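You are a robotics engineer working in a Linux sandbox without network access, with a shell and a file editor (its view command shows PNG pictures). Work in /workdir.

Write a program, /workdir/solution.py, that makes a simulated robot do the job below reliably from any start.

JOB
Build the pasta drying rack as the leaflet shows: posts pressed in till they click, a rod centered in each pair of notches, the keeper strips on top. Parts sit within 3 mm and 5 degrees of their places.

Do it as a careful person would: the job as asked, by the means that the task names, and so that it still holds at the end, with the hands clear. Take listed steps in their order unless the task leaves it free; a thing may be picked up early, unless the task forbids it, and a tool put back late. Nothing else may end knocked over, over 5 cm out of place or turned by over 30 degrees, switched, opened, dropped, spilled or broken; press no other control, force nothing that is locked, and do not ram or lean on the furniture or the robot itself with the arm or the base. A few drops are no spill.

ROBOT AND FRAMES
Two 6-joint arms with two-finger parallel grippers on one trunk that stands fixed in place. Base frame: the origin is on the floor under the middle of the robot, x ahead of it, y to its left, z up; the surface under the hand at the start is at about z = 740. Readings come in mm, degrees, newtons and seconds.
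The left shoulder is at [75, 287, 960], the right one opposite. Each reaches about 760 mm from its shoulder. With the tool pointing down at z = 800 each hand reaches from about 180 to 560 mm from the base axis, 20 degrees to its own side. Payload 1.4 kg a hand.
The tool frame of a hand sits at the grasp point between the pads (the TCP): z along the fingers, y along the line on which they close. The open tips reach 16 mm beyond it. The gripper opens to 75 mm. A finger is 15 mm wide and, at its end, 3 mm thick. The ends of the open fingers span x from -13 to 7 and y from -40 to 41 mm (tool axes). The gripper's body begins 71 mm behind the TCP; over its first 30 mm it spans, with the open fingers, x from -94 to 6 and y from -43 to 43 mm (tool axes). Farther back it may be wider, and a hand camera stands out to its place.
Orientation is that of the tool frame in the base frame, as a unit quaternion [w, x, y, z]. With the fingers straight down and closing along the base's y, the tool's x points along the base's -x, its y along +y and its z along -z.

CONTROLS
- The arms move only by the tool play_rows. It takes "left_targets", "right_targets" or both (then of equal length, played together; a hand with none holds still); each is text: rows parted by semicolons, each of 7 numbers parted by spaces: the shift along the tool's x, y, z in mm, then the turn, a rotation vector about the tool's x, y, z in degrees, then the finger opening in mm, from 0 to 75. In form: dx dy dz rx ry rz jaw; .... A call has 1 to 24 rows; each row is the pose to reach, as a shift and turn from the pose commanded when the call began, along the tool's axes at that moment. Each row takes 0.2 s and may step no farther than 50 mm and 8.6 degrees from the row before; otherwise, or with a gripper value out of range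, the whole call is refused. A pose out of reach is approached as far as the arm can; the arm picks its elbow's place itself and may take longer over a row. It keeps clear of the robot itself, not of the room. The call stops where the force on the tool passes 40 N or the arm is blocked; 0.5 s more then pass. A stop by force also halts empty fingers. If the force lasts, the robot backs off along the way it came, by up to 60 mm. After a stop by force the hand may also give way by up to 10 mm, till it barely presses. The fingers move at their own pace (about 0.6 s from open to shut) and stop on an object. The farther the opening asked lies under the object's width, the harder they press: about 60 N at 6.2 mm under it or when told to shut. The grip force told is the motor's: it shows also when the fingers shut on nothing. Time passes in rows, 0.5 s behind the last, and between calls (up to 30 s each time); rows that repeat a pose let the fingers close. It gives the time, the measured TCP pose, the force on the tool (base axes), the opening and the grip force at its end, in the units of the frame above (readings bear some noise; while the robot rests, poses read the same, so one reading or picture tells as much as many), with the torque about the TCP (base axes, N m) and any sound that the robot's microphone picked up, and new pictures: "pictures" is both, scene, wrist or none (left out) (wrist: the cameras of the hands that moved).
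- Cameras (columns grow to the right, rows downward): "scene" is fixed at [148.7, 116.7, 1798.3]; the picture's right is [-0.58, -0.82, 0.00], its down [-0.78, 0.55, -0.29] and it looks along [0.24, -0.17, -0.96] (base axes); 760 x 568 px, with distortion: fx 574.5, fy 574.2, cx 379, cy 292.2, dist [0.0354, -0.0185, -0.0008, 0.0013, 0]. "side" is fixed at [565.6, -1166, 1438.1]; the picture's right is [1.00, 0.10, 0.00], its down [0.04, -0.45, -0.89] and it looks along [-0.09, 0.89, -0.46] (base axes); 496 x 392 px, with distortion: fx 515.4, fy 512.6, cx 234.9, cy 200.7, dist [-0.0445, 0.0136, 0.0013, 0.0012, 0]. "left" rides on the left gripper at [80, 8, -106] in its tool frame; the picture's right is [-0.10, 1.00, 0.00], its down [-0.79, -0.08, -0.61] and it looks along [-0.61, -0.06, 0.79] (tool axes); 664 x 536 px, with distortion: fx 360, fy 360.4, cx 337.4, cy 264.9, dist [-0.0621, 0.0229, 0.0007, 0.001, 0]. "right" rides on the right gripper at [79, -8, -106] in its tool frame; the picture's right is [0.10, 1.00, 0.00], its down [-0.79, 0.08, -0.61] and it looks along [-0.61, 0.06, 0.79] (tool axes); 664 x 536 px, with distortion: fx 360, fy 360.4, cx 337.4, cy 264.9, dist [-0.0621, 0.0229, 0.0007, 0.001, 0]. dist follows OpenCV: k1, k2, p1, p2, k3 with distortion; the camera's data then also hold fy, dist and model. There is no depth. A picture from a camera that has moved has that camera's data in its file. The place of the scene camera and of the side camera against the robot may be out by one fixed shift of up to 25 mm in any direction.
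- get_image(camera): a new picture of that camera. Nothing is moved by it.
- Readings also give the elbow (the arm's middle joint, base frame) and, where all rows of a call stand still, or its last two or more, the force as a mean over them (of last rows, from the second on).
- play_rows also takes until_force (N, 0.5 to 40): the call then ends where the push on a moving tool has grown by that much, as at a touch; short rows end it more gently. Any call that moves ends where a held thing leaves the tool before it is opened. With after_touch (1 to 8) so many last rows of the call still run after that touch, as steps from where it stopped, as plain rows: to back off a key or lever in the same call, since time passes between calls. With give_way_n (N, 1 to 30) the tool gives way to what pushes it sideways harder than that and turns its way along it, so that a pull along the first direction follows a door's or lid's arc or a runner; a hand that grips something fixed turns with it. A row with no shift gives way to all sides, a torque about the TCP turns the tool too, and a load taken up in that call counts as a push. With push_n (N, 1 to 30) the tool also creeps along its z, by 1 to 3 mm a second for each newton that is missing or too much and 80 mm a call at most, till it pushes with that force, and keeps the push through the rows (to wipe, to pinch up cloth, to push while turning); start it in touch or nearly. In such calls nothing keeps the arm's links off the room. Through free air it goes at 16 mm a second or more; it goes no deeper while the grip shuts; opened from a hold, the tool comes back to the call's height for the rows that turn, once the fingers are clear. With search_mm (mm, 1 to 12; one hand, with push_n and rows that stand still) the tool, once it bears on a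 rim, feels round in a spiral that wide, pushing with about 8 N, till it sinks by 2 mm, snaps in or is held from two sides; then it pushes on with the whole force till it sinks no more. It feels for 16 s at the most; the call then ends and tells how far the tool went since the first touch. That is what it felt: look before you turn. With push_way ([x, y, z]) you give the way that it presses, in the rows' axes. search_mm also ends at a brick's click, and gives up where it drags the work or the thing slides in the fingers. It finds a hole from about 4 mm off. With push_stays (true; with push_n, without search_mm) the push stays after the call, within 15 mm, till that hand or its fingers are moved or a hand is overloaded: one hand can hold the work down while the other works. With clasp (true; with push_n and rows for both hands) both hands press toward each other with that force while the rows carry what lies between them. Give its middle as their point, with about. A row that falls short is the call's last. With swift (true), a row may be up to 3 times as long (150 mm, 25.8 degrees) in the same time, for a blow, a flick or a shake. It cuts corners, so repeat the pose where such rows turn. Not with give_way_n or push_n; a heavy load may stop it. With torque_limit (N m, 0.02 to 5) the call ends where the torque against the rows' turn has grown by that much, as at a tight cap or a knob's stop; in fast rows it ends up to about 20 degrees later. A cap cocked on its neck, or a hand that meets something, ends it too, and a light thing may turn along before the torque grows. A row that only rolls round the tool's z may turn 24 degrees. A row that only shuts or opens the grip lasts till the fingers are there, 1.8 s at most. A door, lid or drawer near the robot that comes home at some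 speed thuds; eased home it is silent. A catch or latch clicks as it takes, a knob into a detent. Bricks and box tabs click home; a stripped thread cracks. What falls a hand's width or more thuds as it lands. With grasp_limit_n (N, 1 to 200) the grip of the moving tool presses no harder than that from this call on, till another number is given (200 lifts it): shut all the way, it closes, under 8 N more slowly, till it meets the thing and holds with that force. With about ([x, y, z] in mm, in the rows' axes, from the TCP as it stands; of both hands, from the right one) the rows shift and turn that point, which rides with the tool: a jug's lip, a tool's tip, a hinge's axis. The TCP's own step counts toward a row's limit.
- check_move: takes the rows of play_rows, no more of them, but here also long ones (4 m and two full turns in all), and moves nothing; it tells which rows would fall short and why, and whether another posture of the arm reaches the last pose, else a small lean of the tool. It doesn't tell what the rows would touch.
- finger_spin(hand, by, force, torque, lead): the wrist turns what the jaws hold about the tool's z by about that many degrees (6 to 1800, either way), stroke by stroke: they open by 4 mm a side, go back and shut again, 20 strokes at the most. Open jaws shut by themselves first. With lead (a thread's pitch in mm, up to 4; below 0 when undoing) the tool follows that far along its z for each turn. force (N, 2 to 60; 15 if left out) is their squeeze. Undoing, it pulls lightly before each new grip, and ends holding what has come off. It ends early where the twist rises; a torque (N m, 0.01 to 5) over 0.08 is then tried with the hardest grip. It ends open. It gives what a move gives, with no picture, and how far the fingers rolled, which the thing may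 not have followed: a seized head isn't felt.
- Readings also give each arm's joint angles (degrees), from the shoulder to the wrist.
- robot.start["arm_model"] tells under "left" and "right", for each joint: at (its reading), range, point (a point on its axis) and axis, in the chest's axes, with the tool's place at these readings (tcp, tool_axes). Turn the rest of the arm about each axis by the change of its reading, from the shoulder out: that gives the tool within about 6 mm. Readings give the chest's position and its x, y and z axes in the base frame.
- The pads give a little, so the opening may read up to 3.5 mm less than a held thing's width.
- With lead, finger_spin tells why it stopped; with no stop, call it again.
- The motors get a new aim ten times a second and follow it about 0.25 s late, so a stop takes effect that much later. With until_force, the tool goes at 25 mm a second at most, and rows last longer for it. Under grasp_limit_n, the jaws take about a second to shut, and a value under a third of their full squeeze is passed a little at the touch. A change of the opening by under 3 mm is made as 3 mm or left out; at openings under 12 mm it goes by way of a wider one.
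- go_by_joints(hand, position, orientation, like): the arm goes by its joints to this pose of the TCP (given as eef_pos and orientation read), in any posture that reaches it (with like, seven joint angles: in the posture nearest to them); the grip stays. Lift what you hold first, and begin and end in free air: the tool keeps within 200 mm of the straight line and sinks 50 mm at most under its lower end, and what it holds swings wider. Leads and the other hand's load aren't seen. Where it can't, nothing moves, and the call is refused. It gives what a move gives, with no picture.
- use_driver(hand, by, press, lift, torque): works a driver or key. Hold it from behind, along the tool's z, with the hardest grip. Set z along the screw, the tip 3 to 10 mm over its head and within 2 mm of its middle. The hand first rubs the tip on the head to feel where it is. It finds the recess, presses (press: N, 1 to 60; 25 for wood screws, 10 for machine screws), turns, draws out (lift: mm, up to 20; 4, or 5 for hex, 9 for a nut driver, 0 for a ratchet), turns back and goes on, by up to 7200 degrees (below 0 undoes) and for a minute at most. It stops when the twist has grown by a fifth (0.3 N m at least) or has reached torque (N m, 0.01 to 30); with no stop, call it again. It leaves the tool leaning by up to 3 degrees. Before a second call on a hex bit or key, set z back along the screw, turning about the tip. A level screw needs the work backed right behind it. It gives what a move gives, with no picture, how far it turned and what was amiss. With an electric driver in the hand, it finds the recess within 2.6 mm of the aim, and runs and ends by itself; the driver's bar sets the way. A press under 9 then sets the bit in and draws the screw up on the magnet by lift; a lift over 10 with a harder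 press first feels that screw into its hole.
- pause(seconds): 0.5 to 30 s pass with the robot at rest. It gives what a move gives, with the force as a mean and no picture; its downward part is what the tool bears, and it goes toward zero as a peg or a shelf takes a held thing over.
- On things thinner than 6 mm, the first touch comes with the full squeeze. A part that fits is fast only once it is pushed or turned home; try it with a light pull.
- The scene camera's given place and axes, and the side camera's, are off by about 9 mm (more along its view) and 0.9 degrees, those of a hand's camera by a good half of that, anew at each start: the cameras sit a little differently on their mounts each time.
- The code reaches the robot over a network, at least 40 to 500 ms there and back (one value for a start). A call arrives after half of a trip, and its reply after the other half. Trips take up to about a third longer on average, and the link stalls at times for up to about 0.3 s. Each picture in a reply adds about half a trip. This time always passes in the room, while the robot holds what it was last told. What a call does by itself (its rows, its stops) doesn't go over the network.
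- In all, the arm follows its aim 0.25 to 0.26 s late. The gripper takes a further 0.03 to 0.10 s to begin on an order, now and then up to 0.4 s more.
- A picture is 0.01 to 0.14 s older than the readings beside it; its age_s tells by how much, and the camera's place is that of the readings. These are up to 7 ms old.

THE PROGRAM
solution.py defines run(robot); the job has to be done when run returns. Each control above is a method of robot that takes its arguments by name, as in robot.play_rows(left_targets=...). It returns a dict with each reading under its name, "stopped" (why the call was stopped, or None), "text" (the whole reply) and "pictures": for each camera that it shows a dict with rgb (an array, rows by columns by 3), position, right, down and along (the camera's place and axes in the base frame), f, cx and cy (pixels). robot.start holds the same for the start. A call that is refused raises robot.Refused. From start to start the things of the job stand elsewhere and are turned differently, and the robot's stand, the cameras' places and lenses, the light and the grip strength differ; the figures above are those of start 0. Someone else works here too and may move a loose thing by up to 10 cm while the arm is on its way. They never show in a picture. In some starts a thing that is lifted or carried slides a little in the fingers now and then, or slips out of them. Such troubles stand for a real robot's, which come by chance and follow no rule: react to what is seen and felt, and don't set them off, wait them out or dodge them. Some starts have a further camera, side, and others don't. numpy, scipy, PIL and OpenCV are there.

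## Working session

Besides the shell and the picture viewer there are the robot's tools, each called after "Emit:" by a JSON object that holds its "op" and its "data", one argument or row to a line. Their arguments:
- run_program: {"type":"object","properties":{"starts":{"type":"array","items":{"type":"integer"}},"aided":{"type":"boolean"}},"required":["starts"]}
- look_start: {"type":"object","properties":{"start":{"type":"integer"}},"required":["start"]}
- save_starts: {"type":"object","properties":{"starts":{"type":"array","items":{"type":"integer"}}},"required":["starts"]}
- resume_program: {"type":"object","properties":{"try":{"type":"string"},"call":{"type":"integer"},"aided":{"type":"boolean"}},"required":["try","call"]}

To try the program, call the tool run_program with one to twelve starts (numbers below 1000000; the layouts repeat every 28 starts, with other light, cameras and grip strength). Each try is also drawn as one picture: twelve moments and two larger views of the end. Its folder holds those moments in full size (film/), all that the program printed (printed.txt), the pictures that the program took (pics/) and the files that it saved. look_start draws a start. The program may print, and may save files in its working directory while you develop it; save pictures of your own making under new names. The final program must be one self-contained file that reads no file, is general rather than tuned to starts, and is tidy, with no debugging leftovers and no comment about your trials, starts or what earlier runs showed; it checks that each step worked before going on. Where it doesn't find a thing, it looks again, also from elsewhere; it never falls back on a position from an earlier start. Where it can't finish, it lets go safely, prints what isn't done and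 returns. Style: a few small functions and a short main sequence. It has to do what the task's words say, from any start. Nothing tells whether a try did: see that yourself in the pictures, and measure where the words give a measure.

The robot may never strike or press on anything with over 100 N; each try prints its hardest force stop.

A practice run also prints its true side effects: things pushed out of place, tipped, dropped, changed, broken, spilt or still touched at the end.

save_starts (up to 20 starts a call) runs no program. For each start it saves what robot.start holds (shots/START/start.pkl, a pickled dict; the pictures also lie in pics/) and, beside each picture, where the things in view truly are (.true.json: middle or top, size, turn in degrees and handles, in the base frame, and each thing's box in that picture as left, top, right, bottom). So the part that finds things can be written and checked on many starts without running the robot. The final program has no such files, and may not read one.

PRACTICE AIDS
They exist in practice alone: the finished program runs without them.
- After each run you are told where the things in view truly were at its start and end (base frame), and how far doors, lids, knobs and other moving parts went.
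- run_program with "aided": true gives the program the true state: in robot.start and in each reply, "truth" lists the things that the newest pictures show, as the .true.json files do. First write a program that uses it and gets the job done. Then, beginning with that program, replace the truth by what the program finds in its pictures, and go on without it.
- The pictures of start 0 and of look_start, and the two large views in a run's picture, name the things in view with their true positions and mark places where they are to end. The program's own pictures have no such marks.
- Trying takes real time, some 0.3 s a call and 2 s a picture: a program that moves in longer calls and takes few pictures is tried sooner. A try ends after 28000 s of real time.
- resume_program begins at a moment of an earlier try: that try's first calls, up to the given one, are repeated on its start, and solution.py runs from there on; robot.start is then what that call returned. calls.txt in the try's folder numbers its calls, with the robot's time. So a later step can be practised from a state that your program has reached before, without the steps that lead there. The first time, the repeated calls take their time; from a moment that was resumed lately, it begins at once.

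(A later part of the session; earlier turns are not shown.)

```bash
cd /workdir/src; cat a_geometry.py b_shapes.py c_estimate.py
```

```text
"""Builds the pasta drying rack: posts, rails, rods, keeper strips.

One estimate holds the poses of all parts and the errors of both arms and all cameras. Every
picture refines it, by fitting the edges of the parts' models. Units: mm, degrees, newtons.
"""
import copy
import itertools
from collections import namedtuple

import cv2
import numpy as np
from numpy.linalg import inv, norm
from scipy.spatial.distance import cdist
from scipy.spatial.transform import Rotation

X, Y, Z = np.eye(3)
RANDOM = np.random.default_rng(0)


class Trouble(Exception):
    """A step did not work out."""


# ---------------------------------------------------------------- geometry

def pose(at=(0, 0, 0), turn=(0, 0, 0)):
    T = np.eye(4)
    T[:3, :3], T[:3, 3] = Rotation.from_rotvec(np.array(turn, float), degrees=True).as_matrix(), at
    return T


def turned(*turn):
    return pose(turn=turn)


def shifted(*at):
    return pose(at)


def turn_of(T):
    return Rotation.from_matrix(T[:3, :3]).as_rotvec(degrees=True)


def offset(A, B):
    """Shift and turn from pose A to pose B, in A's axes."""
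    D = inv(A) @ B
    return np.r_[D[:3, 3], turn_of(D)]


def apply(T, points):
    return np.asarray(points) @ np.swapaxes(T[..., :3, :3], -1, -2) + (T[..., None, :3, 3] if T.ndim > 2 else T[:3, 3])


def unit(v):
    return v / np.maximum(norm(v, axis=-1, keepdims=True), 1e-9)


def ramp(x, low, high):
    return np.clip((x - low) / (high - low), 0, 1)


def between(A, B, n):
    """n poses on the straight way from A to B, ending at B."""
    d = offset(A, B)
    return np.array([A @ pose(d[:3] * f, d[3:] * f) for f in np.arange(1, n + 1) / n])


# ---------------------------------------------------------------- the arm's links

LINKS = [((0, 0, 0), 2), ((20, 0, 0), 1), ((0, 0, 264), 1), ((245, 0, 60), 1), ((74, 0, 0), 2), ((0, 0, 0), 0)]
TOOL = pose((166.3, 0, -44), (0, 90, 0))
HAND_MIDDLE = -35, 0, -110
JOINT_LOW = np.array([-110, -88, -62, -88, -88, -118])
JOINT_HIGH = np.array([110, 118, 85, 88, 88, 118])


def link_poses(q):
    """Poses of the six links and the tool, seen from the shoulder, for one or many postures."""
    q = np.radians(q)
    T, out = np.eye(4), []
    for k, (at, axis) in enumerate(LINKS):
        i, j = (axis + 1) % 3, (axis + 2) % 3
        L = np.tile(np.eye(4), q.shape[:-1] + (1, 1))
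        L[..., :3, 3] = at
        L[..., i, i] = L[..., j, j] = np.cos(q[..., k])
        L[..., j, i], L[..., i, j] = np.sin(q[..., k]), -np.sin(q[..., k])
        T = T @ L
        out.append(T)
    return np.array(out + [T @ TOOL])


def joint_angles(T):
    """Postures for one or many tool poses, seen from the shoulder; nan beyond the arm's length."""
    x, z = T[..., :3, 0], T[..., :3, 2]
    wrist = T[..., :3, 3] - 44 * x - 166.3 * z
    swing = np.arctan2(wrist[..., 1], wrist[..., 0])
    ahead = np.stack([np.cos(swing), np.sin(swing), 0 * swing], -1)
    left = np.cross(Z, ahead)
    yaw = np.arcsin(np.clip((z * left).sum(-1), -1, 1))
    pitch = np.arctan2(-z[..., 2], (z * ahead).sum(-1))
    r = (wrist * ahead).sum(-1) - 20 - 74 * np.cos(pitch)
    h = wrist[..., 2] + 74 * np.sin(pitch)
    d, upper, fore = np.hypot(r, h), 264, np.hypot(245, 60)
    with np.errstate(invalid='ignore'):
        lift = np.pi / 2 - np.arctan2(h, r) - np.arccos((upper ** 2 + d ** 2 - fore ** 2) / (2 * upper * d))
        bend = np.pi / 2 + np.arctan2(60, 245) - np.arccos((upper ** 2 + fore ** 2 - d ** 2) / (2 * upper * fore))
    up = ahead * np.sin(pitch)[..., None] + Z * np.cos(pitch)[..., None]
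    roll = np.arctan2((T[..., :3, 1] * up).sum(-1), -(x * up).sum(-1))
    return np.degrees(np.stack([swing, lift, bend, pitch - lift - bend, yaw, roll], -1))


def leeway(q):
    """Degrees left to the nearest joint limit."""
    return np.nan_to_num(np.minimum(q - JOINT_LOW, JOINT_HIGH - q), nan=-90).min(-1)


def jacobian(q, point=(0, 0, 0)):
    """How far a point, given in the tool's axes, goes for each joint's turn (mm per rad)."""
    links = link_poses(q)
    point = (links[6] @ [*point, 1])[..., :3]
    return np.stack([np.cross(T[..., :3, axis], point - T[..., :3, 3]) for T, (_, axis) in zip(links, LINKS)], -1)


# ---------------------------------------------------------------- models of the things

TABLE = 740                 # height of the table top
SPAN, GAUGE = 160, 62       # the posts' places along and across the base
DECK = 26.7                 # top of the base over the table
TENON, BARREL, PIN = 16, 190, 42
HOLDER = 24                 # height of the block that the posts come in
CRADLE = 18                 # height of the rods' middles as they come
PITCH = 32                  # from notch to notch
UP = turned(0, -90, 0)      # stands a thing on its end
RAIL_LEVEL = DECK + BARREL
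SEATS = {'post': [shifted(x, y, DECK) @ UP for y in (GAUGE, -GAUGE) for x in (SPAN, -SPAN)],
         'rail': [shifted(0, y, RAIL_LEVEL + 11) for y in (-GAUGE, GAUGE)],
         'rod': [pose((PITCH * k, 0, RAIL_LEVEL + 16), 90 * Z) for k in range(-4, 5)],
         'strip': [shifted(0, y, RAIL_LEVEL + 28) for y in (-GAUGE, GAUGE)]}
OUTLINE, CREASE, HOLE, GLOSSY = range(4)    # sorts of edges; glossy: the outline of dark wood, which may look grey


class Shape:
    """Edges for fitting to pictures, and solids that hide and obstruct. The long axis is x."""

    def __init__(self, kind):
        self.kind = kind
        self.edges = np.zeros((0, 13))      # point, tangent, normals of the two faces, sort
        self.rings = np.zeros((0, 3))       # round bodies: x, radius, slope
        self.solids = np.zeros((0, 7))      # low corner, high corner, round or not

    def line(self, a, b, face, other, margin=1.5):
        a, way = np.array(a, float), np.subtract(b, a)
        steps = np.linspace(margin, norm(way) - margin, max(2, int(norm(way) / (2 if norm(way) < 30 else 4))))
        self.edges = np.r_[self.edges, [[*(a + s * unit(way)), *unit(way), *face, *other, OUTLINE] for s in steps]]

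    def circle(self, middle, radius, face, sort):
        for angle in range(0, 360, 15):
            out = apply(pose(turn=face * angle), Y)
            side = -out if sort == HOLE else out
            self.edges = np.r_[self.edges, [[*(middle + radius * out), *np.cross(face, out), *face, *side, sort]]]

    def solid(self, low, high, round_=False):
        self.solids = np.r_[self.solids, [[*low, *high, round_]]]
        return self

    def box(self, low, high):
        ends, axes = np.array([low, high], float), np.eye(3)
        for i, u, v in itertools.product(range(3), (0, 1), (0, 1)):
            j, k = (i + 1) % 3, (i + 2) % 3
            corner = axes[j] * ends[u] + axes[k] * ends[v]
            self.line(*(corner + axes[i] * ends), axes[j] * (2 * u - 1), axes[k] * (2 * v - 1))
        return self.solid(low, high)

    def barrel(self, x0, x1, r0, r1=None):
        r1, n = r1 or r0, max(2, int((x1 - x0) / 3))
        f = (np.arange(n) + .5) / n
        self.rings = np.r_[self.rings, np.c_[x0 + f * (x1 - x0), r0 + f * (r1 - r0), np.full(n, (r1 - r0) / (x1 - x0))]]
        return self.solid((x0, -min(r0, r1), -min(r0, r1)), (x1, min(r0, r1), min(r0, r1)), True)

    def balls(self):
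        if self.kind == 'post':
            return np.r_[beads((6 - TENON, 0, 0), (BARREL + PIN - 6, 0, 0), 6), beads((8, 0, 0), (BARREL - 8, 0, 0), 12)]
        length, width = self.solids[:, 3:5].max(0)
        return beads((width - length, 0, 0), (length - width, 0, 0), width + 1)

    def seen_from(self, eye):
        """Points, tangents, outward directions and sorts of the edges that face the eye."""
        at, tangent, face, other = np.split(self.edges[:, :12], 4, 1)
        sort, view = self.edges[:, 12].astype(int), unit(eye - at)
        a, b = (view * face).sum(1), (view * other).sum(1)
        out = np.where((sort == HOLE)[:, None], other, face + other)
        sort = np.where((sort == OUTLINE) & (np.minimum(a, b) > .02), CREASE, sort)
        keep = np.choose(sort, [np.maximum(a, b) > .1, np.minimum(a, b) > .1, a > .2])
        sort[(sort == OUTLINE) & (self.kind == 'strip')] = GLOSSY
        found = [(at[keep], tangent[keep], out[keep], sort[keep])]
        x, radius, slope = self.rings.T
        for sign in (-1, 1):
            graze = np.arccos(np.clip((radius + slope * (eye[0] - x)) / norm(eye[1:]), -1, 1))
            angle = np.arctan2(eye[2], eye[1]) + sign * graze
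            out = np.c_[0 * x, np.cos(angle), np.sin(angle)]
            found.append((out * radius[:, None] + np.outer(x, X), X + out * slope[:, None], out, np.full(len(x), OUTLINE)))
        return [np.concatenate(column) for column in zip(*found)]

    def hides(self, points, eye):
        way = eye - points
        way[np.abs(way) < 1e-6] = 1e-6
        hidden = np.zeros(len(points), bool)
        for *corners, round_ in self.solids:
            a, b = (np.add(corners[:3], .4) - points) / way, (np.add(corners[3:], -.4) - points) / way
            enter, leave = np.minimum(a, b).max(1), np.maximum(a, b).min(1)
            if round_:
                square = (way[:, 1:] ** 2).sum(1)
                middle = -(points[:, 1:] * way[:, 1:]).sum(1) / square
                half = middle ** 2 - ((points[:, 1:] ** 2).sum(1) - (corners[5] - .4) ** 2) / square
                half = np.sign(half) * np.sqrt(np.abs(half))
                enter, leave = np.maximum(enter, middle - half), np.minimum(leave, middle + half)
            hidden |= (leave > enter) & (leave > 0) & (enter < 1)
        return hidden


def base_shape():
    shape = Shape('base').box((-180, -85, 3), (180, 85, DECK))
    for x, y in itertools.product((-SPAN, SPAN), (-GAUGE, GAUGE)):
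        shape.circle(np.array([x, y, DECK]), 6.25, Z, HOLE)
    return shape


def post_shape():
    shape = Shape('post').barrel(-TENON, 0, 6).barrel(0, BARREL, 11)
    shape.barrel(BARREL, BARREL + PIN - 6, 6).barrel(BARREL + PIN - 6, BARREL + PIN, 6, 3.5)
    for x, radius, face in ((-TENON, 6, -X), (0, 11, -X), (BARREL, 11, X), (BARREL + PIN, 3.5, X)):
        shape.circle(x * X, radius, face, OUTLINE)
    return shape


def rail_shape():
    shape = Shape('rail').solid((-180, -11, -11), (180, 11, -1))
    cuts = [-180] + [PITCH * k + e * 6.5 for k in range(-4, 5) for e in (-1, 1)] + [180]
    for a, b in zip(cuts[::2], cuts[1::2]):
        shape.solid((a, -11, -1), (b, 11, 11))
    for e in (-1, 1):
        shape.line((-180, 11 * e, -11), (180, 11 * e, -11), -Z, e * Y)
        for f in (-1, 1):
            shape.line((180 * e, -11, 11 * f), (180 * e, 11, 11 * f), f * Z, e * X)
            shape.line((180 * e, 11 * f, -11), (180 * e, 11 * f, 11), e * X, f * Y)
            shape.circle(np.array([SPAN * e, 0, 11 * f]), 6.55, f * Z, HOLE)
        for k, (a, b) in enumerate(zip(cuts, cuts[1:])):
            shape.line((a, 11 * e, (11, -1)[k % 2]), (b, 11 * e, (11, -1)[k % 2]), Z, e * Y, 3)
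            for x, face in ((a, X), (b, -X)) if k % 2 else ():
                shape.line((x, 11 * e, -1), (x, 11 * e, 9), face, e * Y)
    return shape


def rod_shape():
    shape = Shape('rod').barrel(-110, 110, 6)
    for face in (-X, X):
        shape.circle(110 * face, 6, face, OUTLINE)
    return shape


def strip_shape():
    shape = Shape('strip').box((-180, -11, -6), (180, 11, 6))
    for x, face in itertools.product((-SPAN, SPAN), (-Z, Z)):
        shape.circle(x * X + 6 * face, 6.5, face, HOLE)
    return shape


def holder_shape():
    return Shape('holder').box((-135, -35, 0), (135, 35, HOLDER))


PLATE = Shape('plate').solid((-200, -425, 797), (163, 425, 856))     # the arms stand on it


def beads(a, b, radius, last_radius=None):
    """Balls (x, y, z, radius) in a row from a to b."""
    ends = np.array([[*a, radius], [*b, last_radius or radius]], float)
    return np.linspace(*ends, int(norm(np.subtract(b, a)) / ends[:, 3].mean() / 1.1) + 2)


# The robot's body as balls: on the links by their numbers, on the hand, and on a finger, whose pad is at y = 0.
LINK_BALLS = [(1, beads((0, 0, 155), (0, 0, 264), 45)),
              (2, beads((20, 0, 45), (245, 0, 60), 42, 38)),
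              (3, beads((74, 0, 0), (74, 0, 60), 39))]
FIRST_OF_WRIST, FIRST_OF_HAND = np.cumsum([len(balls) for _, balls in LINK_BALLS])[1:]
HAND_BALLS = np.concatenate([beads((-44, 0, -170), (-44, 0, -110), 33),
                             *[beads((x, -32, -86), (x, 32, -86), 19) for x in (-79, -56, -32, -9)],
                             beads((-10, 0, -125), (70, 0, -115), 12), [[85, 0, -113, 24], [-78, 0, -108, 20]]])
FINGER_BALLS = np.concatenate([beads((3, 1, 13.5), (3, 2, -4), 2.5, 3.5), beads((-5, 1, 13.5), (-12, 2, -4), 2.5, 3.5),
                               beads((1, 3, -10), (-3, 12, -64), 5, 13), beads((-13, 3, -10), (-74, 12, -66), 5, 13),
                               beads((-16, 5, -28), (-38, 12, -64), 8, 13)])
FINGER_CORNERS = np.array([(x, y, z) for xs, ys, z in (((-7, 6), (0, 3), 16), ((-85, 7), (0, 21), -71))
                           for x in xs for y in ys])


# ---------------------------------------------------------------- the estimate

class Estimate:
    """An extended Kalman filter. Its members own the unknowns, it keeps their covariance."""

    def __init__(self):
        self.covariance, self.first_doubt, self.members = np.zeros((0, 0)), np.zeros(0), []

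    def add(self, member, doubt):
        n = len(self.covariance)
        self.members.append(member)
        self.covariance, self.first_doubt = np.pad(self.covariance, (0, len(doubt))), np.r_[self.first_doubt, doubt]
        index = np.arange(n, n + len(doubt))
        self.forget(index)
        return index

    def forget(self, index):
        self.fade(index, 0, self.first_doubt[index])

    def fade(self, index, keep, doubt):
        """Keep that share of what is known of these unknowns, and add doubt."""
        self.covariance[index] *= keep
        self.covariance[:, index] *= keep
        self.covariance[index, index] += np.square(doubt) + 1e-8

    def correct(self, change):
        for member in self.members:
            member.correct(change[member.index])

    def saved(self):
        return self.covariance.copy(), [dict(vars(member)) for member in self.members]

    def restore(self, saved):
        self.covariance = saved[0].copy()
        for member, state in zip(self.members, saved[1]):
            vars(member).update(state)


class Frame:
    """A pose with six unknowns (shift and turn in its own axes), riding on its parent."""

    def __init__(self, estimate, local, doubt, parent=None):
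        self.estimate, self.local, self.parent = estimate, local, parent
        self.index = estimate.add(self, np.broadcast_to(doubt, 6))

    def pose(self):
        return self.parent.pose() @ self.local if self.parent else self.local

    def put(self, T, doubt, parent=None):
        self.local, self.parent = inv(parent.pose()) @ T if parent else T, parent
        self.estimate.fade(self.index, 0, doubt)

    def blur(self, doubt, about=np.zeros(3)):
        """Allow for a shift, and a turn about this point, that may have happened unseen."""
        G = np.block([[np.eye(3), np.radians(np.cross(np.eye(3), about))], [np.zeros((3, 3)), np.eye(3)]]) * doubt
        self.estimate.covariance[np.ix_(self.index, self.index)] += G @ G.T

    def correct(self, change):
        self.local = self.local @ pose(change[:3], change[3:])

    def slopes(self, points, ways):
        """How far points that ride on this frame go along these ways, for each unknown."""
        T = self.pose()
        J = self.parent.slopes(points, ways) if self.parent else np.zeros((len(points), len(self.estimate.covariance)))
        J[:, self.index] += np.c_[ways @ T[:3, :3], np.radians(np.cross(points - T[:3, 3], ways)) @ T[:3, :3]]
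        return J


class Part(Frame):
    def __init__(self, estimate, shape):
        super().__init__(estimate, turned(0, 0, 90), 0)
        self.shape, self.kind = shape, shape.kind
        self.known = False      # whether the pose can be trusted
        self.seat = None        # the place in the rack that it fills
        self.clicked = False
        self.fallen = False
        self.setbacks = 0       # failed tries at taking hold of it; they call for another grasp or another part

    def astray(self):
        """For one that is missing: whether it is a bar that has been seen before, and so may lie in any way."""
        return self.kind in SEATS and self.pose()[2, 3] > 0

    def roll(self):
        """The quarter turns, in degrees, by which a rail lies off its proper face, or did when it was picked up."""
        up = -self.local[2] if isinstance(self.parent, Arm) else self.pose()[2]
        return 90 * round(np.degrees(np.arctan2(up[1], up[2])) / 90) * (self.kind == 'rail')

    def lose(self):
        self.put(self.pose(), 0, None if isinstance(self.parent, Arm) else self.parent)
        self.known = False


class Arm:
    """An arm's readings and commands, and the unknown errors between its readings and its true joints."""
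    SLACK = .05
    PLAY = np.array([.15, .06, .02, .02, .04, .03])         # half of each joint's backlash

    def __init__(self, estimate, name, start):
        self.estimate, self.name, self.side = estimate, name, 1 if name == 'left' else -1
        self.root = shifted(60, 300 * self.side, 960)
        self.shoulder = Frame(estimate, self.root, [9, 9, 9, .5, .5, .5])
        doubt = np.r_[1, 1.3, 1.3, 3, 3, 2,                  # zero points
                      0, .25, .2, .25, .2, .1,               # sag
                      .05, .03, .03, .03, .04, .04,          # backlash
                      [self.SLACK] * 6]                      # the rest, anew in each posture
        self.errors, self.index = np.r_[np.zeros(12), -self.PLAY, np.zeros(6)], estimate.add(self, doubt)
        self.flank = np.zeros(6)        # where the motors stand in their backlash, from -1 to 1
        self.drag = np.ones(6)          # the joints' friction, against what is usual
        self.start_afresh()
        self.q, self.command, self.held = None, None, None
        self.read(start)
        self.opening, self.parked = 75, self.out_of_view(start['pictures']['scene']['position'])
        mount = inv(self.root @ link_poses(self.q)[6]) @ camera_pose(start['pictures'][name])
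        self.camera = Frame(estimate, mount, [4, 4, 4, .4, .4, .4], self)

    @property
    def rest(self):
        """The posture drawn back from over the table; less so with a part in the hand."""
        return np.array([40 * self.side, -35, 15, 60, 0, 0.]) if self.held else self.parked

    def out_of_view(self, eye):
        """The folded posture that hides least of the table from this eye."""
        table = np.array(list(itertools.product(range(170, 660, 20), range(-560, 661, 20), [TABLE])))
        postures = [np.array([swing * self.side, -45, 33, 60, 0, 0.]) for swing in (45, 55, 65, 75, 85)]
        return max(postures, key=lambda posture: in_sight(table, eye, self.all_balls(posture), []).sum())

    def read(self, reply):
        angles = np.delete(reply[self.name + '_joint angles'], 2) - [0, 0, 90, 0, 90, 0]
        q = angles * [-self.side, 1, 1, 1, self.side, -self.side]
        miss = reply[self.name + '_eef_pos'] - (self.root @ link_poses(q)[6])[:3, 3]
        J = np.radians(jacobian(q))
        q = q + J.T @ np.linalg.solve(J @ J.T + 3 * np.eye(3), miss)
        if self.q is not None:
            keep = np.exp(-np.abs(q - self.q).max() / 15)
            self.errors[18:] *= keep
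            self.estimate.fade(self.index[18:], keep, self.SLACK * np.sqrt(1 - keep ** 2))
            pull = (joint_angles(inv(self.root) @ self.command) - q) / self.friction(q) if self.command is not None else 0
            slight = np.abs(q - self.q) < 2 * self.PLAY + .1
            self.flank = np.clip(np.where(slight, self.flank + (q - self.q) / self.PLAY, 1.3 * pull), -1, 1)
        self.q, self.width = q, reply[self.name + '_gripper_width']
        self.force = np.array(reply.get(self.name + '_mean force', reply[self.name + '_contact_force']))  # DEV
        self.basis = self.error_basis(q, self.flank)
        self.correct(0)

    @staticmethod
    def error_basis(q, flank):
        weight = -jacobian(q, HAND_MIDDLE)[2] / [1, 400, 300, 120, 60, 20]
        return np.c_[np.eye(6), np.diag(weight), np.diag(flank), np.eye(6)]

    def friction(self, q):
        """By how much each joint trails its command; it grows with the load."""
        return self.drag * ([.24, .01, .26, .54, .37, .37] + np.abs(jacobian(q, HAND_MIDDLE)[2]) * [0, .0022, .0008, .0006, .0045, 0])

    def learn(self, target, way):
        """Make up in later commands for what a move to these true angles, turning this way, has missed."""
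        miss = np.clip(np.nan_to_num(target - self.joints), -.8, .8) * np.abs(way)
        self.lessons = self.lessons + np.abs(way)
        self.bias = self.bias + miss * np.maximum(.3, 1 / (self.lessons + 1))
        self.drag = np.clip(self.drag + .05 * way * miss / self.friction(self.q), .7, 1.4)

    def start_afresh(self):
        """Forget what holds only in this posture and under this load."""
        self.bias, self.lessons = np.zeros(6), np.zeros(6)

    def correct(self, change):
        self.errors = self.errors + change
        self.joints = self.q + self.basis @ self.errors
        self.links = link_poses(self.joints)

    def pose(self):
        return self.shoulder.local @ self.links[6]

    def slopes(self, points, ways):
        J = self.shoulder.slopes(points, ways)
        for k, (T, (_, axis)) in enumerate(zip(self.shoulder.local @ self.links, LINKS)):
            J[:, self.index] += np.outer(np.radians(np.cross(points - T[:3, 3], ways) @ T[:3, axis]), self.basis[k])
        return J

    def posture(self, T):
        """True joint angles that bring the tool to T."""
        return joint_angles(inv(self.shoulder.local) @ T)

    def order(self, joints, way):
        """What to command for these true angles, reached turning this way; where the way is 0, the joint is left slack."""
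        return joints - self.error_basis(joints, way) @ self.errors + way * (self.friction(joints) + way * self.bias)

    @staticmethod
    def yielding(joints, force, point=(0, 0, 0)):
        """By how much the soft joints give way when a point on the tool bears down with this force."""
        return -force * jacobian(joints, point)[..., 2, :] / STIFFNESS

    def balls(self, joints=None, opening=None, root=None):
        """Middles (postures, balls, 3) and radii of the balls that make up the arm; the hand's come last."""
        root = self.shoulder.local if root is None else root
        links = root @ link_poses(np.atleast_2d(self.joints if joints is None else joints))
        finger = FINGER_BALLS + [0, (self.width if opening is None else opening) / 2, 0, 0]
        groups = LINK_BALLS + [(6, np.r_[HAND_BALLS, finger, finger * [1, -1, 1, 1]])]
        return (np.concatenate([apply(links[k], balls[:, :3]) for k, balls in groups], 1),
                np.concatenate([balls[:, 3] for _, balls in groups]))

    def bulk(self, postures, opening=None, cargo=True):
        """The same for the arm together with what it holds."""
        middles, radii = self.balls(postures, opening or max(self.width, self.opening))
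        if cargo and self.held:
            balls = self.held.shape.balls()
            carried = self.shoulder.local @ link_poses(postures)[6] @ self.held.local
            middles, radii = np.concatenate([middles, apply(carried, balls[:, :3])], 1), np.r_[radii, balls[:, 3]]
        return middles, radii

    def all_balls(self, joints=None):
        """Rows of x, y, z and radius."""
        middles, radii = self.balls(joints)
        return np.c_[middles.reshape(-1, 3), np.tile(radii, len(middles))]


# ---------------------------------------------------------------- pictures

TEAL = np.array([.605, 1, .97])


def camera_pose(picture):
    T = shifted(*picture['position'])
    T[:3, :3] = Rotation.from_matrix(np.c_[picture['right'], picture['down'], picture['along']]).as_matrix()
    return T


def project(picture, camera, points):
    local = apply(inv(camera), points)
    x, y = np.clip(local[:, :2] / np.maximum(local[:, 2:], 1e-3), -3, 3).T
    k1, k2, p1, p2 = picture.get('dist', np.zeros(4))[:4]
    r2 = x * x + y * y
    gain = 1 + k1 * np.minimum(r2, 2.5) + k2 * np.minimum(r2, 2.5) ** 2
    return np.c_[picture['cx'] + picture['f'] * (x * gain + 2 * p1 * x * y + p2 * (r2 + 2 * x * x)),
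                 picture['cy'] + picture.get('fy', picture['f']) * (y * gain + p1 * (r2 + 2 * y * y) + 2 * p2 * x * y)]
```

```bash
cd /workdir/src; cat d_views.py e_finding.py
```

```text
def warmth(colour):
    """Well above zero for wood, about zero for the robot and the paper, below it for the table."""
    return (colour[..., 0] - colour[..., 1:].mean(-1)) / (colour.mean(-1) + 12)


def balanced(rgb, casts):
    """The picture without its camera's colour cast, going by the table's teal in it and in the pictures before it."""
    image = rgb.astype(np.float32)
    table = image[(warmth(image) < -.22) & (image[..., 1] > .8 * image[..., 2])]
    if len(table) > 8000:
        casts.append(np.median(table, 0) / np.median(table[:, 1]) / TEAL)
    image /= np.clip(np.median(casts or [1], 0), .83, 1.18)
    glaring = rgb >= 250        # where red is cut off, green and blue tell what it would be
    image[..., 0] = np.maximum(image[..., 0], glaring[..., 0] * (1.5 * image[..., 1] - .5 * image[..., 2]))
    image[glaring.all(2)] = 255
    return image


def edge_candidates(image, pixels, normals, sorts, reach):
    """Places along each normal that look like the expected edge, and how much so."""
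    steps, along = np.arange(-reach - 4, reach + 4.01, .5), normals[:, ::-1] * [1, -1]
    profile = 0
    for k in (-1, 0, 1):
        at = ((pixels + k * along)[:, None] + steps[:, None] * normals[:, None]).astype(np.float32)
        profile = profile + cv2.remap(image, at, None, cv2.INTER_LINEAR, borderMode=cv2.BORDER_REPLICATE) / 3

    def beside(values, k):
        return values[:, 8 + k:len(steps) - 8 + k]

    change = norm(profile[:, 4:] + profile[:, 3:-1] - profile[:, 1:-3] - profile[:, :-4], axis=2) / 2
    far_in, inward, step, outward, far_out = [beside(np.pad(change, ((0, 0), (2, 2))), k) for k in range(-2, 3)]
    peak = (step > inward) & (step >= np.max([far_in, outward, far_out], 0))
    warm, light = warmth(profile), profile.mean(2)
    warm_in, warm_out, light_in, light_out = beside(warm, -4), beside(warm, 4), beside(light, -4), beside(light, 4)
    contrast = 2 * step / (light_in + light_out + 30)
    on_wood = ramp(contrast, .06, .2) * ramp(warm_out, .04, .14)
    on_other = ramp(warm_in - warm_out, .08, .3) * ramp(warm_out, .3, .1) * ramp(contrast, .04, .12)
    hole = ramp((light_in - light_out) / (light_in + 5), .1, .35)
    outline, crease, hole = ramp(warm_in, .04, .14) * [np.maximum(on_other, .5 * on_wood), .6 * on_wood, hole]
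    grey = .5 * ramp(warm_in, -.15, -.08) * np.maximum(on_other, ramp((light_out - light_in) / (light_out + 5), .1, .35))
    like = peak * np.choose(sorts[:, None], [outline, crease, hole, np.maximum(outline, grey)])
    where = steps[8:-8] + .25 * peak * (inward - outward) / np.minimum(inward - 2 * step + outward, -1e-3)
    best = np.argsort(-like, 1)[:, :max(3, reach // 3)]
    return np.take_along_axis(where, best, 1), np.take_along_axis(like, best, 1)


def nearest_edges(where, like, width):
    trust = like * np.exp(-where ** 2 / (2 * width ** 2))
    pick = np.arange(len(where)), trust.argmax(1)
    return where[pick], trust[pick]


def best_guess(A, done, where, like, weight):
    """The best of many corrections, each drawn by taking a few of the edge candidates at their word.

    A tells how far the edges move for unknowns of unit doubt; done is the correction made so far.
    """
    U, size, V = np.linalg.svd(A, full_matrices=False)
    n = max(1, int((np.abs(U * size).max(0) > .4).sum()))
    B, prior = U[:, :n] * size[:n], -V[:n] @ done
    guesses = [np.zeros((1, n)), prior[None]]
    for _ in range(max(25, 4 * where.shape[1])):
        drawn, doubt = np.tile(prior, (12, 1)), np.eye(n)
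        for _ in range(min(n + 4, 20)):
            spread = ((B @ doubt) * B).sum(1)
            appeal = like.max(1) * weight * np.minimum(spread, 25) * (spread > .5)
            if appeal.sum() <= 0:
                break
            k = RANDOM.choice(len(appeal), p=appeal / appeal.sum())
            miss = where[k] - (drawn @ B[k])[:, None]
            odds = np.log(like[k] + 1e-9) - miss ** 2 / (2 * spread[k] + 1) + RANDOM.gumbel(size=miss.shape)
            gain = doubt @ B[k] / (spread[k] + .3)
            drawn = drawn + np.outer(miss[np.arange(12), odds.argmax(1)] * (odds.max(1) > -5), gain)
            doubt = doubt - np.outer(gain, doubt @ B[k])
        guesses.append(drawn)

    def merit(guess):
        return (nearest_edges(where - (B @ guess)[:, None], like, 1.2)[1] * weight).sum() - ((guess - prior) ** 2).sum()

    def polished(guess):
        for width in (2, 1.5, 1, 1):
            miss, trust = nearest_edges(where - (B @ guess)[:, None], like, width)
            weighted = B.T * trust * weight
            guess = np.linalg.solve(np.eye(n) + weighted @ B, prior + weighted @ (miss + B @ guess))
        return guess

    return V[:n].T @ max(map(polished, sorted(np.vstack(guesses), key=merit)[-8:]), key=merit)


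def in_sight(points, eye, balls, parts):
    """Which points are not behind the robot's plate, these balls or these parts."""
    def past_the_balls(rays):
        abreast = unit(rays) @ middles.T
        along = np.clip(abreast, 0, norm(rays, axis=1)[:, None])
        return ((middles ** 2).sum(1) - 2 * along * abreast + along ** 2 > (balls[:, 3] + 5) ** 2).all(1)

    middles = balls[:, :3] - eye
    seen = np.concatenate([past_the_balls(rays) for rays in np.array_split(points - eye, len(points) // 500 + 1)])
    seen &= ~PLATE.hides(points - 9 * X, eye - 9 * X)
    for part in parts:
        back = inv(part.pose())
        seen[seen] = ~part.shape.hides(apply(back, points[seen]), apply(back, eye))
    return seen


class View:
    """One picture, taken with the robot standing as it does now."""

    def __init__(self, world, name, picture):
        self.world, self.picture, self.camera = world, picture, world.cameras[name]
        self.image = balanced(picture['rgb'], world.casts[name])
        self.open = np.pad(np.ones(np.subtract(self.image.shape[:2], 10), np.uint8), 5)
        if name in world.arms:
            self.mask_hand(world.arms[name])
        self.balls = np.concatenate([arm.all_balls() for arm in world.arms.values() if arm.name != name])

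    def mask_hand(self, arm):
        doubt = np.sqrt(np.diag(self.world.estimate.covariance)[arm.camera.index[:3]].max())
        finger = FINGER_CORNERS + Y * arm.width / 2
        body = list(itertools.product((-94, 6), (-50, 50), (-71, -100)))
        for corners in (finger, finger * [1, -1, 1], body):
            hull = cv2.convexHull(project(self.picture, arm.camera.local, corners).astype(np.int32))
            cv2.polylines(cv2.fillPoly(self.open, [hull], 0), [hull], True, 0, int(8 + 12 * doubt))

    def shows(self, points, parts=()):
        """Which points are in the picture and not behind the robot or these parts."""
        camera = self.camera.pose()
        column, row = np.clip(project(self.picture, camera, points), 0, np.subtract(self.open.shape[::-1], 1)).astype(int).T
        seen = self.open[row, column] > 0
        seen[seen] = in_sight(points[seen], camera[:3, 3], self.balls, parts)
        return seen

    def changes(self):
        """Where things look other than in each of the earlier pictures from above (1), soft shadows aside."""
        least = np.inf
        for rgb in self.world.overviews:
            change = cv2.GaussianBlur(np.log((self.picture['rgb'] + 10.) / (rgb + 10.)), (0, 0), .8)
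            shade = cv2.medianBlur(np.clip(128 + 64 * change.mean(2), 0, 255).astype(np.uint8), 41) / 64 - 2
            least = np.minimum(least, norm(change - shade[..., None], axis=2))
        return ramp(least, .05, .13).astype(np.float32)

    def edges(self, parts):
        """The parts' visible edge points: pixel, outward normal, sort, owner, weight and slopes by the unknowns."""
        camera, found = self.camera.pose(), []
        for k, part in enumerate(parts):
            T = part.pose()
            at, tangent, out, sort = part.shape.seen_from(apply(inv(T), camera[:3, 3]))
            found.append((apply(T, at), tangent @ T[:3, :3].T, out @ T[:3, :3].T, sort, np.full(len(at), k)))
        found = [np.concatenate(column) for column in zip(*found)]
        seen = self.shows(found[0], [part for part in self.world.parts if part.known or part in parts])
        at, tangent, out, sort, owner = [column[seen] for column in found]
        pixels = project(self.picture, camera, at)
        G = np.stack([project(self.picture, camera, at + .1 * axis) - pixels for axis in (X, Y, Z)], 2) * 10
        along = np.einsum('nij,nj->ni', G, tangent)
        normals = unit(along)[:, ::-1] * [1, -1]
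        normals *= np.where(np.einsum('ni,nij,nj->n', normals, G, out) < 0, -1, 1)[:, None]
        ways = np.einsum('ni,nij->nj', normals, G)
        J = self.camera.slopes(at, -ways)
        for k, part in enumerate(parts):
            J[owner == k] += part.slopes(at[owner == k], ways[owner == k])
        return pixels, normals, sort, owner, np.minimum(1, norm(along, axis=1) * .75), J

    def agreement(self, part):
        """Grows with each of the part's edge points that shows where it should, and shrinks with each that does not."""
        pixels, normals, sorts, _, weight, _ = self.edges([part])
        if not len(pixels):
            return 0
        trust = nearest_edges(*edge_candidates(self.image, pixels, normals, np.where(sorts == OUTLINE, GLOSSY, sorts), 2), 1.2)[1]
        return (weight * (sorts != CREASE)) @ (ramp(trust, .1, .4) - .15)

    def fit(self, parts, least=.45, farthest=70):
        """Correct the estimate by this picture, unless too few edges are found.

        Returns for each part how many of its edge points should show and how many do, and whether that was enough.
        """
        estimate = self.world.estimate
        S = np.linalg.cholesky(estimate.covariance + 1e-9 * np.eye(len(estimate.covariance)))
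        done = np.zeros(len(S))
        for turn in range(4):
            pixels, normals, sorts, owner, weight, J = self.edges(parts)
            if len(pixels) < 10:
                estimate.correct(-S @ done)
                return np.zeros((len(parts), 2)), False
            A = J @ S
            spread = np.percentile(norm(A, axis=1), 98)
            reach = int(np.clip(3 * spread, 4, min(farthest, (70, 25, 4, 4)[turn])))
            where, like = edge_candidates(self.image, pixels, normals, sorts, reach)
            change = best_guess(A, done, where, like, weight) if turn < 2 and spread > 1 else 0 * done
            worth = weight / np.maximum(1, np.bincount(owner, weight) / 100)[owner]
            for width in (1.5, 1, .8):
                miss, trust = nearest_edges(where - (A @ change)[:, None], like, width)
                weighted = A.T * trust * worth
                H = np.eye(len(done)) + weighted @ A
                change = np.linalg.solve(H, weighted @ (miss + A @ change) - done)
            done += change
            estimate.correct(S @ change)
        hit = (trust > .12) & (np.abs(miss) < 1.3)
        due = weight * (sorts != CREASE)
        tally = np.stack([np.bincount(owner, w, len(parts)) for w in (due, due * hit)], 1)
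        self.last = pixels, hit, done  # DEV
        if tally[:, 1].sum() < least * max(tally[:, 0].sum(), 25):
            estimate.correct(-S @ done)
            return tally, False
        estimate.covariance = S @ np.linalg.solve(H, S.T)
        return tally, True


# ---------------------------------------------------------------- finding things

CELL, CELLS = 3, 520        # the chart: a picture redrawn as if seen from above
CHART = np.stack(np.meshgrid(*[(np.arange(CELLS) - CELLS // 2) * CELL + middle for middle in (500, 50)]), -1)
SIZE = {'base': (360, 170), 'holder': (270, 70), 'post': (BARREL, 22), 'rail': (360, 22), 'rod': (220, 12), 'strip': (360, 22)}
# The height of a lying part's origin as it comes, and from there to its outline.
RESTS = {'base': (0, 20), 'holder': (0, 20), 'post': (11, 0), 'rail': (11, 4), 'strip': (6, 3), 'rod': (CRADLE, 0)}

# The ways in which a part may lie that look alike from afar.
ATTITUDES = {'post': [np.eye(4), pose(BARREL * X, 180 * Z)], 'rail': [turned(roll, 0, 0) for roll in (0, 90, -90, 180)],
             'rod': [np.eye(4)], 'strip': [np.eye(4), turned(90, 0, 0)]}


def colours(view, points, image=None):
    pixels = project(view.picture, view.camera.pose(), points.reshape(-1, 3)).reshape(-1, points.shape[-2], 2)
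    image = view.image if image is None else image[..., None]
    return cv2.remap(image * view.open[..., None], pixels.astype(np.float32), None, cv2.INTER_LINEAR)


def wood_chart(view, height, fresh):
    """Whether each cell at this height shows wood that is not accounted for (1), the table (-1), or neither.

    With fresh, what counts is whether it has newly come there.
    """
    points, eye = np.dstack([CHART, np.full((CELLS, CELLS), height)]), view.camera.pose()[:3, 3]
    warm = warmth(colours(view, points))
    wood = ramp(warm, .03, .13) - ramp(-warm, .1, .25)
    if fresh:
        wood = np.minimum(2 * colours(view, points, view.changes()) - 1, 2 * wood + 1)
    behind = eye + (points[wood > 0] - eye) * (eye[2] - TABLE) / (eye[2] - height)
    wood[wood > 0] *= view.shows(behind, [] if fresh else view.world.known())
    return wood.astype(np.float32)


def bars(view, length, width, height, fresh=False):
    """The poses at this height where the picture looks most like a wooden bar of this size, each with how much so."""
    wood, peaks = wood_chart(view, height, fresh), []

    def mean(image, size, *middles):
        blurred = cv2.blur(image, tuple(int(s / CELL / 2) * 2 + 1 for s in size))
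        return sum(np.roll(blurred, (-round(v / CELL), -round(u / CELL)), (0, 1)) for u, v in middles)

    for angle in range(0, 180, 2):
        turn = cv2.getRotationMatrix2D((CELLS // 2, CELLS // 2), angle, 1)
        image = cv2.warpAffine(wood, turn, (CELLS, CELLS))
        merit = (mean(image, (length - 6, width - 6), (0, 0))
                 - .3 * mean(image, (length - 20, 9), (0, width / 2 + 10), (0, -width / 2 - 10))
                 + .1 * mean(image, (15, width - 6), (length / 2 - 9, 0), (-length / 2 + 9, 0))
                 - .2 * mean(image, (15, width - 6), (length / 2 + 9, 0), (-length / 2 - 9, 0)))
        for row, column in np.argwhere((merit > (.9 if fresh else 1.2)) & (merit == cv2.dilate(merit, np.ones((9, 41))))):
            peaks.append((merit[row, column], *CHART[0, 0] + cv2.invertAffineTransform(turn) @ [column, row, 1] * CELL, angle))
    found = []
    for merit, x, y, angle in sorted(peaks, reverse=True):
        if all((np.abs(apply(inv(T), (x, y, height))[:2]) > (length / 2, width)).any() for T, _ in found):
            found.append((pose((x, y, height), angle * Z), merit))
            print('   peak', round(merit, 2), found[-1][0][:3, 3], angle)  # DEV
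    return found[:4]


def could_be(view, kind, T):
    """Posts are told from longer bars by their ends, rods from their cradle by being pale, rails from strips by their notches."""
    along = np.arange(-4.5 * PITCH, 4.5 * PITCH, 2)
    colour = colours(view, np.array([apply(T, np.c_[along, 0 * along + y, 0 * along]) for y in range(-12, 13, 4)]))
    warm, light = warmth(colour) > .05, np.log(colour.mean(2) + 5)
    if kind == 'post':
        ends = np.array([apply(T, np.c_[way * np.arange(145, 175, 3), np.zeros((10, 2))]) for way in (1, -1)])
        return all(((warmth(colours(view, end[None])[0]) > 0) & view.shows(end - 12 * Z, view.world.known())).mean() < .6 for end in ends)
    if kind == 'rod':
        pale = np.average(light[3] - light[::6].min(0), weights=warm[3] * (np.abs(along) < 100) + 1e-6)
        print('   pale', pale)  # DEV
        return pale > .6 or warm[::6].mean() > .6
    wave = (light - cv2.blur(light, (PITCH // 2, 1))) * warm
    notched = np.abs(wave @ np.exp(2j * np.pi * along / PITCH)).mean() > .04 * warm.sum(1).max()
    return kind != ('strip' if notched else 'rail')


def settled(view, kind, T):
    """Where a bar that is seen at T comes to lie: the lowest pose along the line of sight, on top of all that is known."""
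    (length, width), eye = SIZE[kind], view.camera.pose()[:3, 3]
    belly = np.c_[np.linspace(-length / 2, length / 2, 60), np.zeros(60), np.full(60, -11 if kind in ('post', 'rail') else -6)]
    moves = np.outer(np.arange(70, -35, -1), (eye - T[:3, 3]) / (eye - T[:3, 3])[2])
    poses = np.array([[shifted(*move) @ T @ turned(0, pitch, 0) for move in moves] for pitch in sorted(range(-16, 17), key=abs)])
    depths = np.logical_and.accumulate(gaps(apply(poses, belly), view.world.solids()).min(2) > 0, 1).sum(1)
    return poses[depths.argmax(), depths.max()] if 0 < depths.max() < len(moves) else None


def lying(view, part):
    """Poses of the middle of a part that lies somewhere, with their doubt. One that has gone astray may lie on anything."""
    world, kind, (middle, above) = view.world, part.kind, RESTS[part.kind]
    if not part.astray():
        found = bars(view, *SIZE[kind], TABLE + middle + above)
        yield from ((shifted(0, 0, -above) @ T, [40, 40, .3, .1, .1, 5]) for T, _ in found if could_be(view, kind, T))
        return
    eye, twins = view.camera.pose()[:3, 3], [twin for twin in world.of_kind(kind) if twin.known]
    for fresh in (True, False)[view.camera.parent is not None:]:
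        found = [bar for height in (20, RAIL_LEVEL + 28)[:1 + fresh] for bar in bars(view, *SIZE[kind], TABLE + height, fresh)]
        for T, _ in sorted(found, key=lambda bar: -bar[1]):
            behind = 1.5 * apply(T, np.outer(np.arange(-90, 91, 5), X)) - .5 * eye
            if in_sight(behind, eye, NO_BALLS, twins).mean() > .4 and (fresh or could_be(view, kind, T)):
                yield from ((T, [40, 40, 3, 2, 1.5, 5]) for T in [settled(view, kind, T)] if T is not None)


def guesses(view, part):
    """Groups of poses that the part may have, with their doubt and parent, the likeliest first."""
    world, last = view.world, part.pose()
    unmoved = [([last], [3, 3, 3, 0, 1, 1] if part.kind in ROUND else [3, 3, .5, .3, .2, 1], part.parent)] * int(last[2, 3] > 0)
    if unmoved and (part.parent or part.kind == 'base'):
        yield unmoved.pop()
    if part.kind == 'post':
        sockets = [(world.holder, shifted(x, 0, HOLDER) @ UP) for x in (-105, -35, 35, 105)]
        for parent, socket in sockets + [(world.base, seat) for seat in SEATS['post']]:
            T = parent.pose() @ socket
            if parent.known and not any(p.known and norm(offset(T, p.pose())[:3]) < 20 for p in world.of_kind('post')):
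                yield [T], [.3 if parent is world.holder else 2, .5, .5, 0, .7, .7], parent
    for T, doubt in lying(view, part):
        T = T @ turned(0, 0, 180 * (T[:3, 0] @ last[:3, 0] < 0))
        T = T @ shifted(-BARREL / 2 * (part.kind == 'post'), 0, 0)
        yield [T @ turn for turn in ATTITUDES[part.kind]] if part.astray() else [T], doubt, None
    yield from unmoved


def realign(part, views):
    """Slide a bar along its length to where most of it shows, which its long edges leave open; tells whether it moved."""
    home, merits = part.local, {}
    for shift in (*range(-36, 37, 4), *range(44, 101, 8), *range(-100, -43, 8)):
        part.local = home @ shifted(shift, 0, 0)
        merits[shift] = sum(view.agreement(part) for view in views) - (shift != 0) * (6 + abs(shift) / 12)
    shift = max(merits, key=merits.get)
    part.local = home @ shifted(shift, 0, 0)
    part.blur([4 * (shift != 0), 0, 0, 0, 0, 0])
    realign.last = merits  # DEV
    return shift != 0


def find(view, part, vet=None):
    """Look for a part in this picture; one that has gone astray must also pass the vetting."""
    last, enough = (part.pose(), 0, part.parent), .5 if part.kind == 'holder' else .65     # posts hide some of the holder
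    vet = vet if part.astray() else None

    def fit(T, least):
        part.put(T, doubt, parent)
        reach = 5 * view.picture['f'] / norm(T[:3, 3] - view.camera.pose()[:3, 3])
        due, seen = view.fit([part], least, int(reach) + 3)[0][0]
        print('   fit', part.kind, round(due), round(seen / max(due, 1), 2))  # DEV
        return seen / max(due, 25)

    for poses, doubt, parent in guesses(view, part):
        least = enough - .15 * bool(vet and not parent)
        part.known = fit(max(poses, key=lambda T: fit(T, 2)) if poses[1:] else poses[0], least) >= least
        if part.known and (not vet or vet(view, part)):
            return True
        part.known = False
        part.put(*last)
    return False


def find_fixtures(view):
    """Note the table's edges, what lies beyond them, and the leaflet."""
    world, points = view.world, np.dstack([CHART, np.full((CELLS, CELLS), TABLE)])
    colour = colours(view, points)

    def largest(mask, grain):
        _, labels, stats, _ = cv2.connectedComponentsWithStats(cv2.morphologyEx(mask.astype(np.uint8), cv2.MORPH_OPEN, np.ones((grain, grain))))
        return (labels > 0) & (labels == 1 + np.argmax(np.r_[stats[1:, cv2.CC_STAT_AREA], 0]))

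    table = largest(warmth(colour) < -.2, 3)
    if table.sum() < 5000:
        raise Trouble('the table is not in sight')
    table = (warmth(colour) < -.2) & (colour.mean(2) < 1.4 * np.median(colour[table].mean(1)))
    table = cv2.morphologyEx(table.astype(np.uint8), cv2.MORPH_OPEN, np.ones((5, 5))) > 0
    (front, right), (back, left) = world.table = np.percentile(CHART[table], (.1, 99.9), axis=0)
    world.fixtures.update(back=(np.eye(4), (back, -1500, 0), (1500, 1500, 2000)),
                          left=(np.eye(4), (front, left, 0), (1500, 1500, 2000)),
                          right=(np.eye(4), (front, -1500, 0), (1500, right, TABLE + 150)))
    paper = (np.abs(warmth(colour)) < .15) & (colour.mean(2) > 1.2 * np.median(colour[table].mean(1)))
    paper &= ((CHART > world.table[0] + (200, 50)) & (CHART < world.table[1] - (15, 50))).all(2)
    paper[paper] = view.shows(points[paper])
    paper = largest(cv2.morphologyEx(paper.astype(np.uint8), cv2.MORPH_CLOSE, np.ones((3, 3))), 2)
    if paper.sum() > 1500:
        hull = cv2.approxPolyDP(cv2.convexHull(CHART[paper].astype(np.float32)), 8, True)[:, 0]
        a, b = max(zip(hull, np.roll(hull, -1, 0)), key=lambda side: side[0][1] - side[1][1])
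        foot = pose((*(a + b) / 2, TABLE), np.degrees(np.arctan2(b[0] - a[0], a[1] - b[1])) * Z)
        world.fixtures['leaflet'] = foot @ turned(0, 25, 0), (0, -norm(a - b) / 2 - 10, 0), (150, norm(a - b) / 2 + 10, 330)


def cradle(world):
    """The rods that lie in their cradle, and its pose; x runs along the rods."""
    rods = [rod for rod in world.of_kind('rod') if rod.known and not rod.parent and abs(rod.pose()[2, 3] - TABLE - CRADLE) < 4]
    if not rods:
        return rods, None
    along = rods[0].pose()[:3, 0]
    return rods, pose(np.mean([rod.pose()[:3, 3] for rod in rods], 0), np.degrees(np.arctan2(along[1], along[0])) * Z)
```

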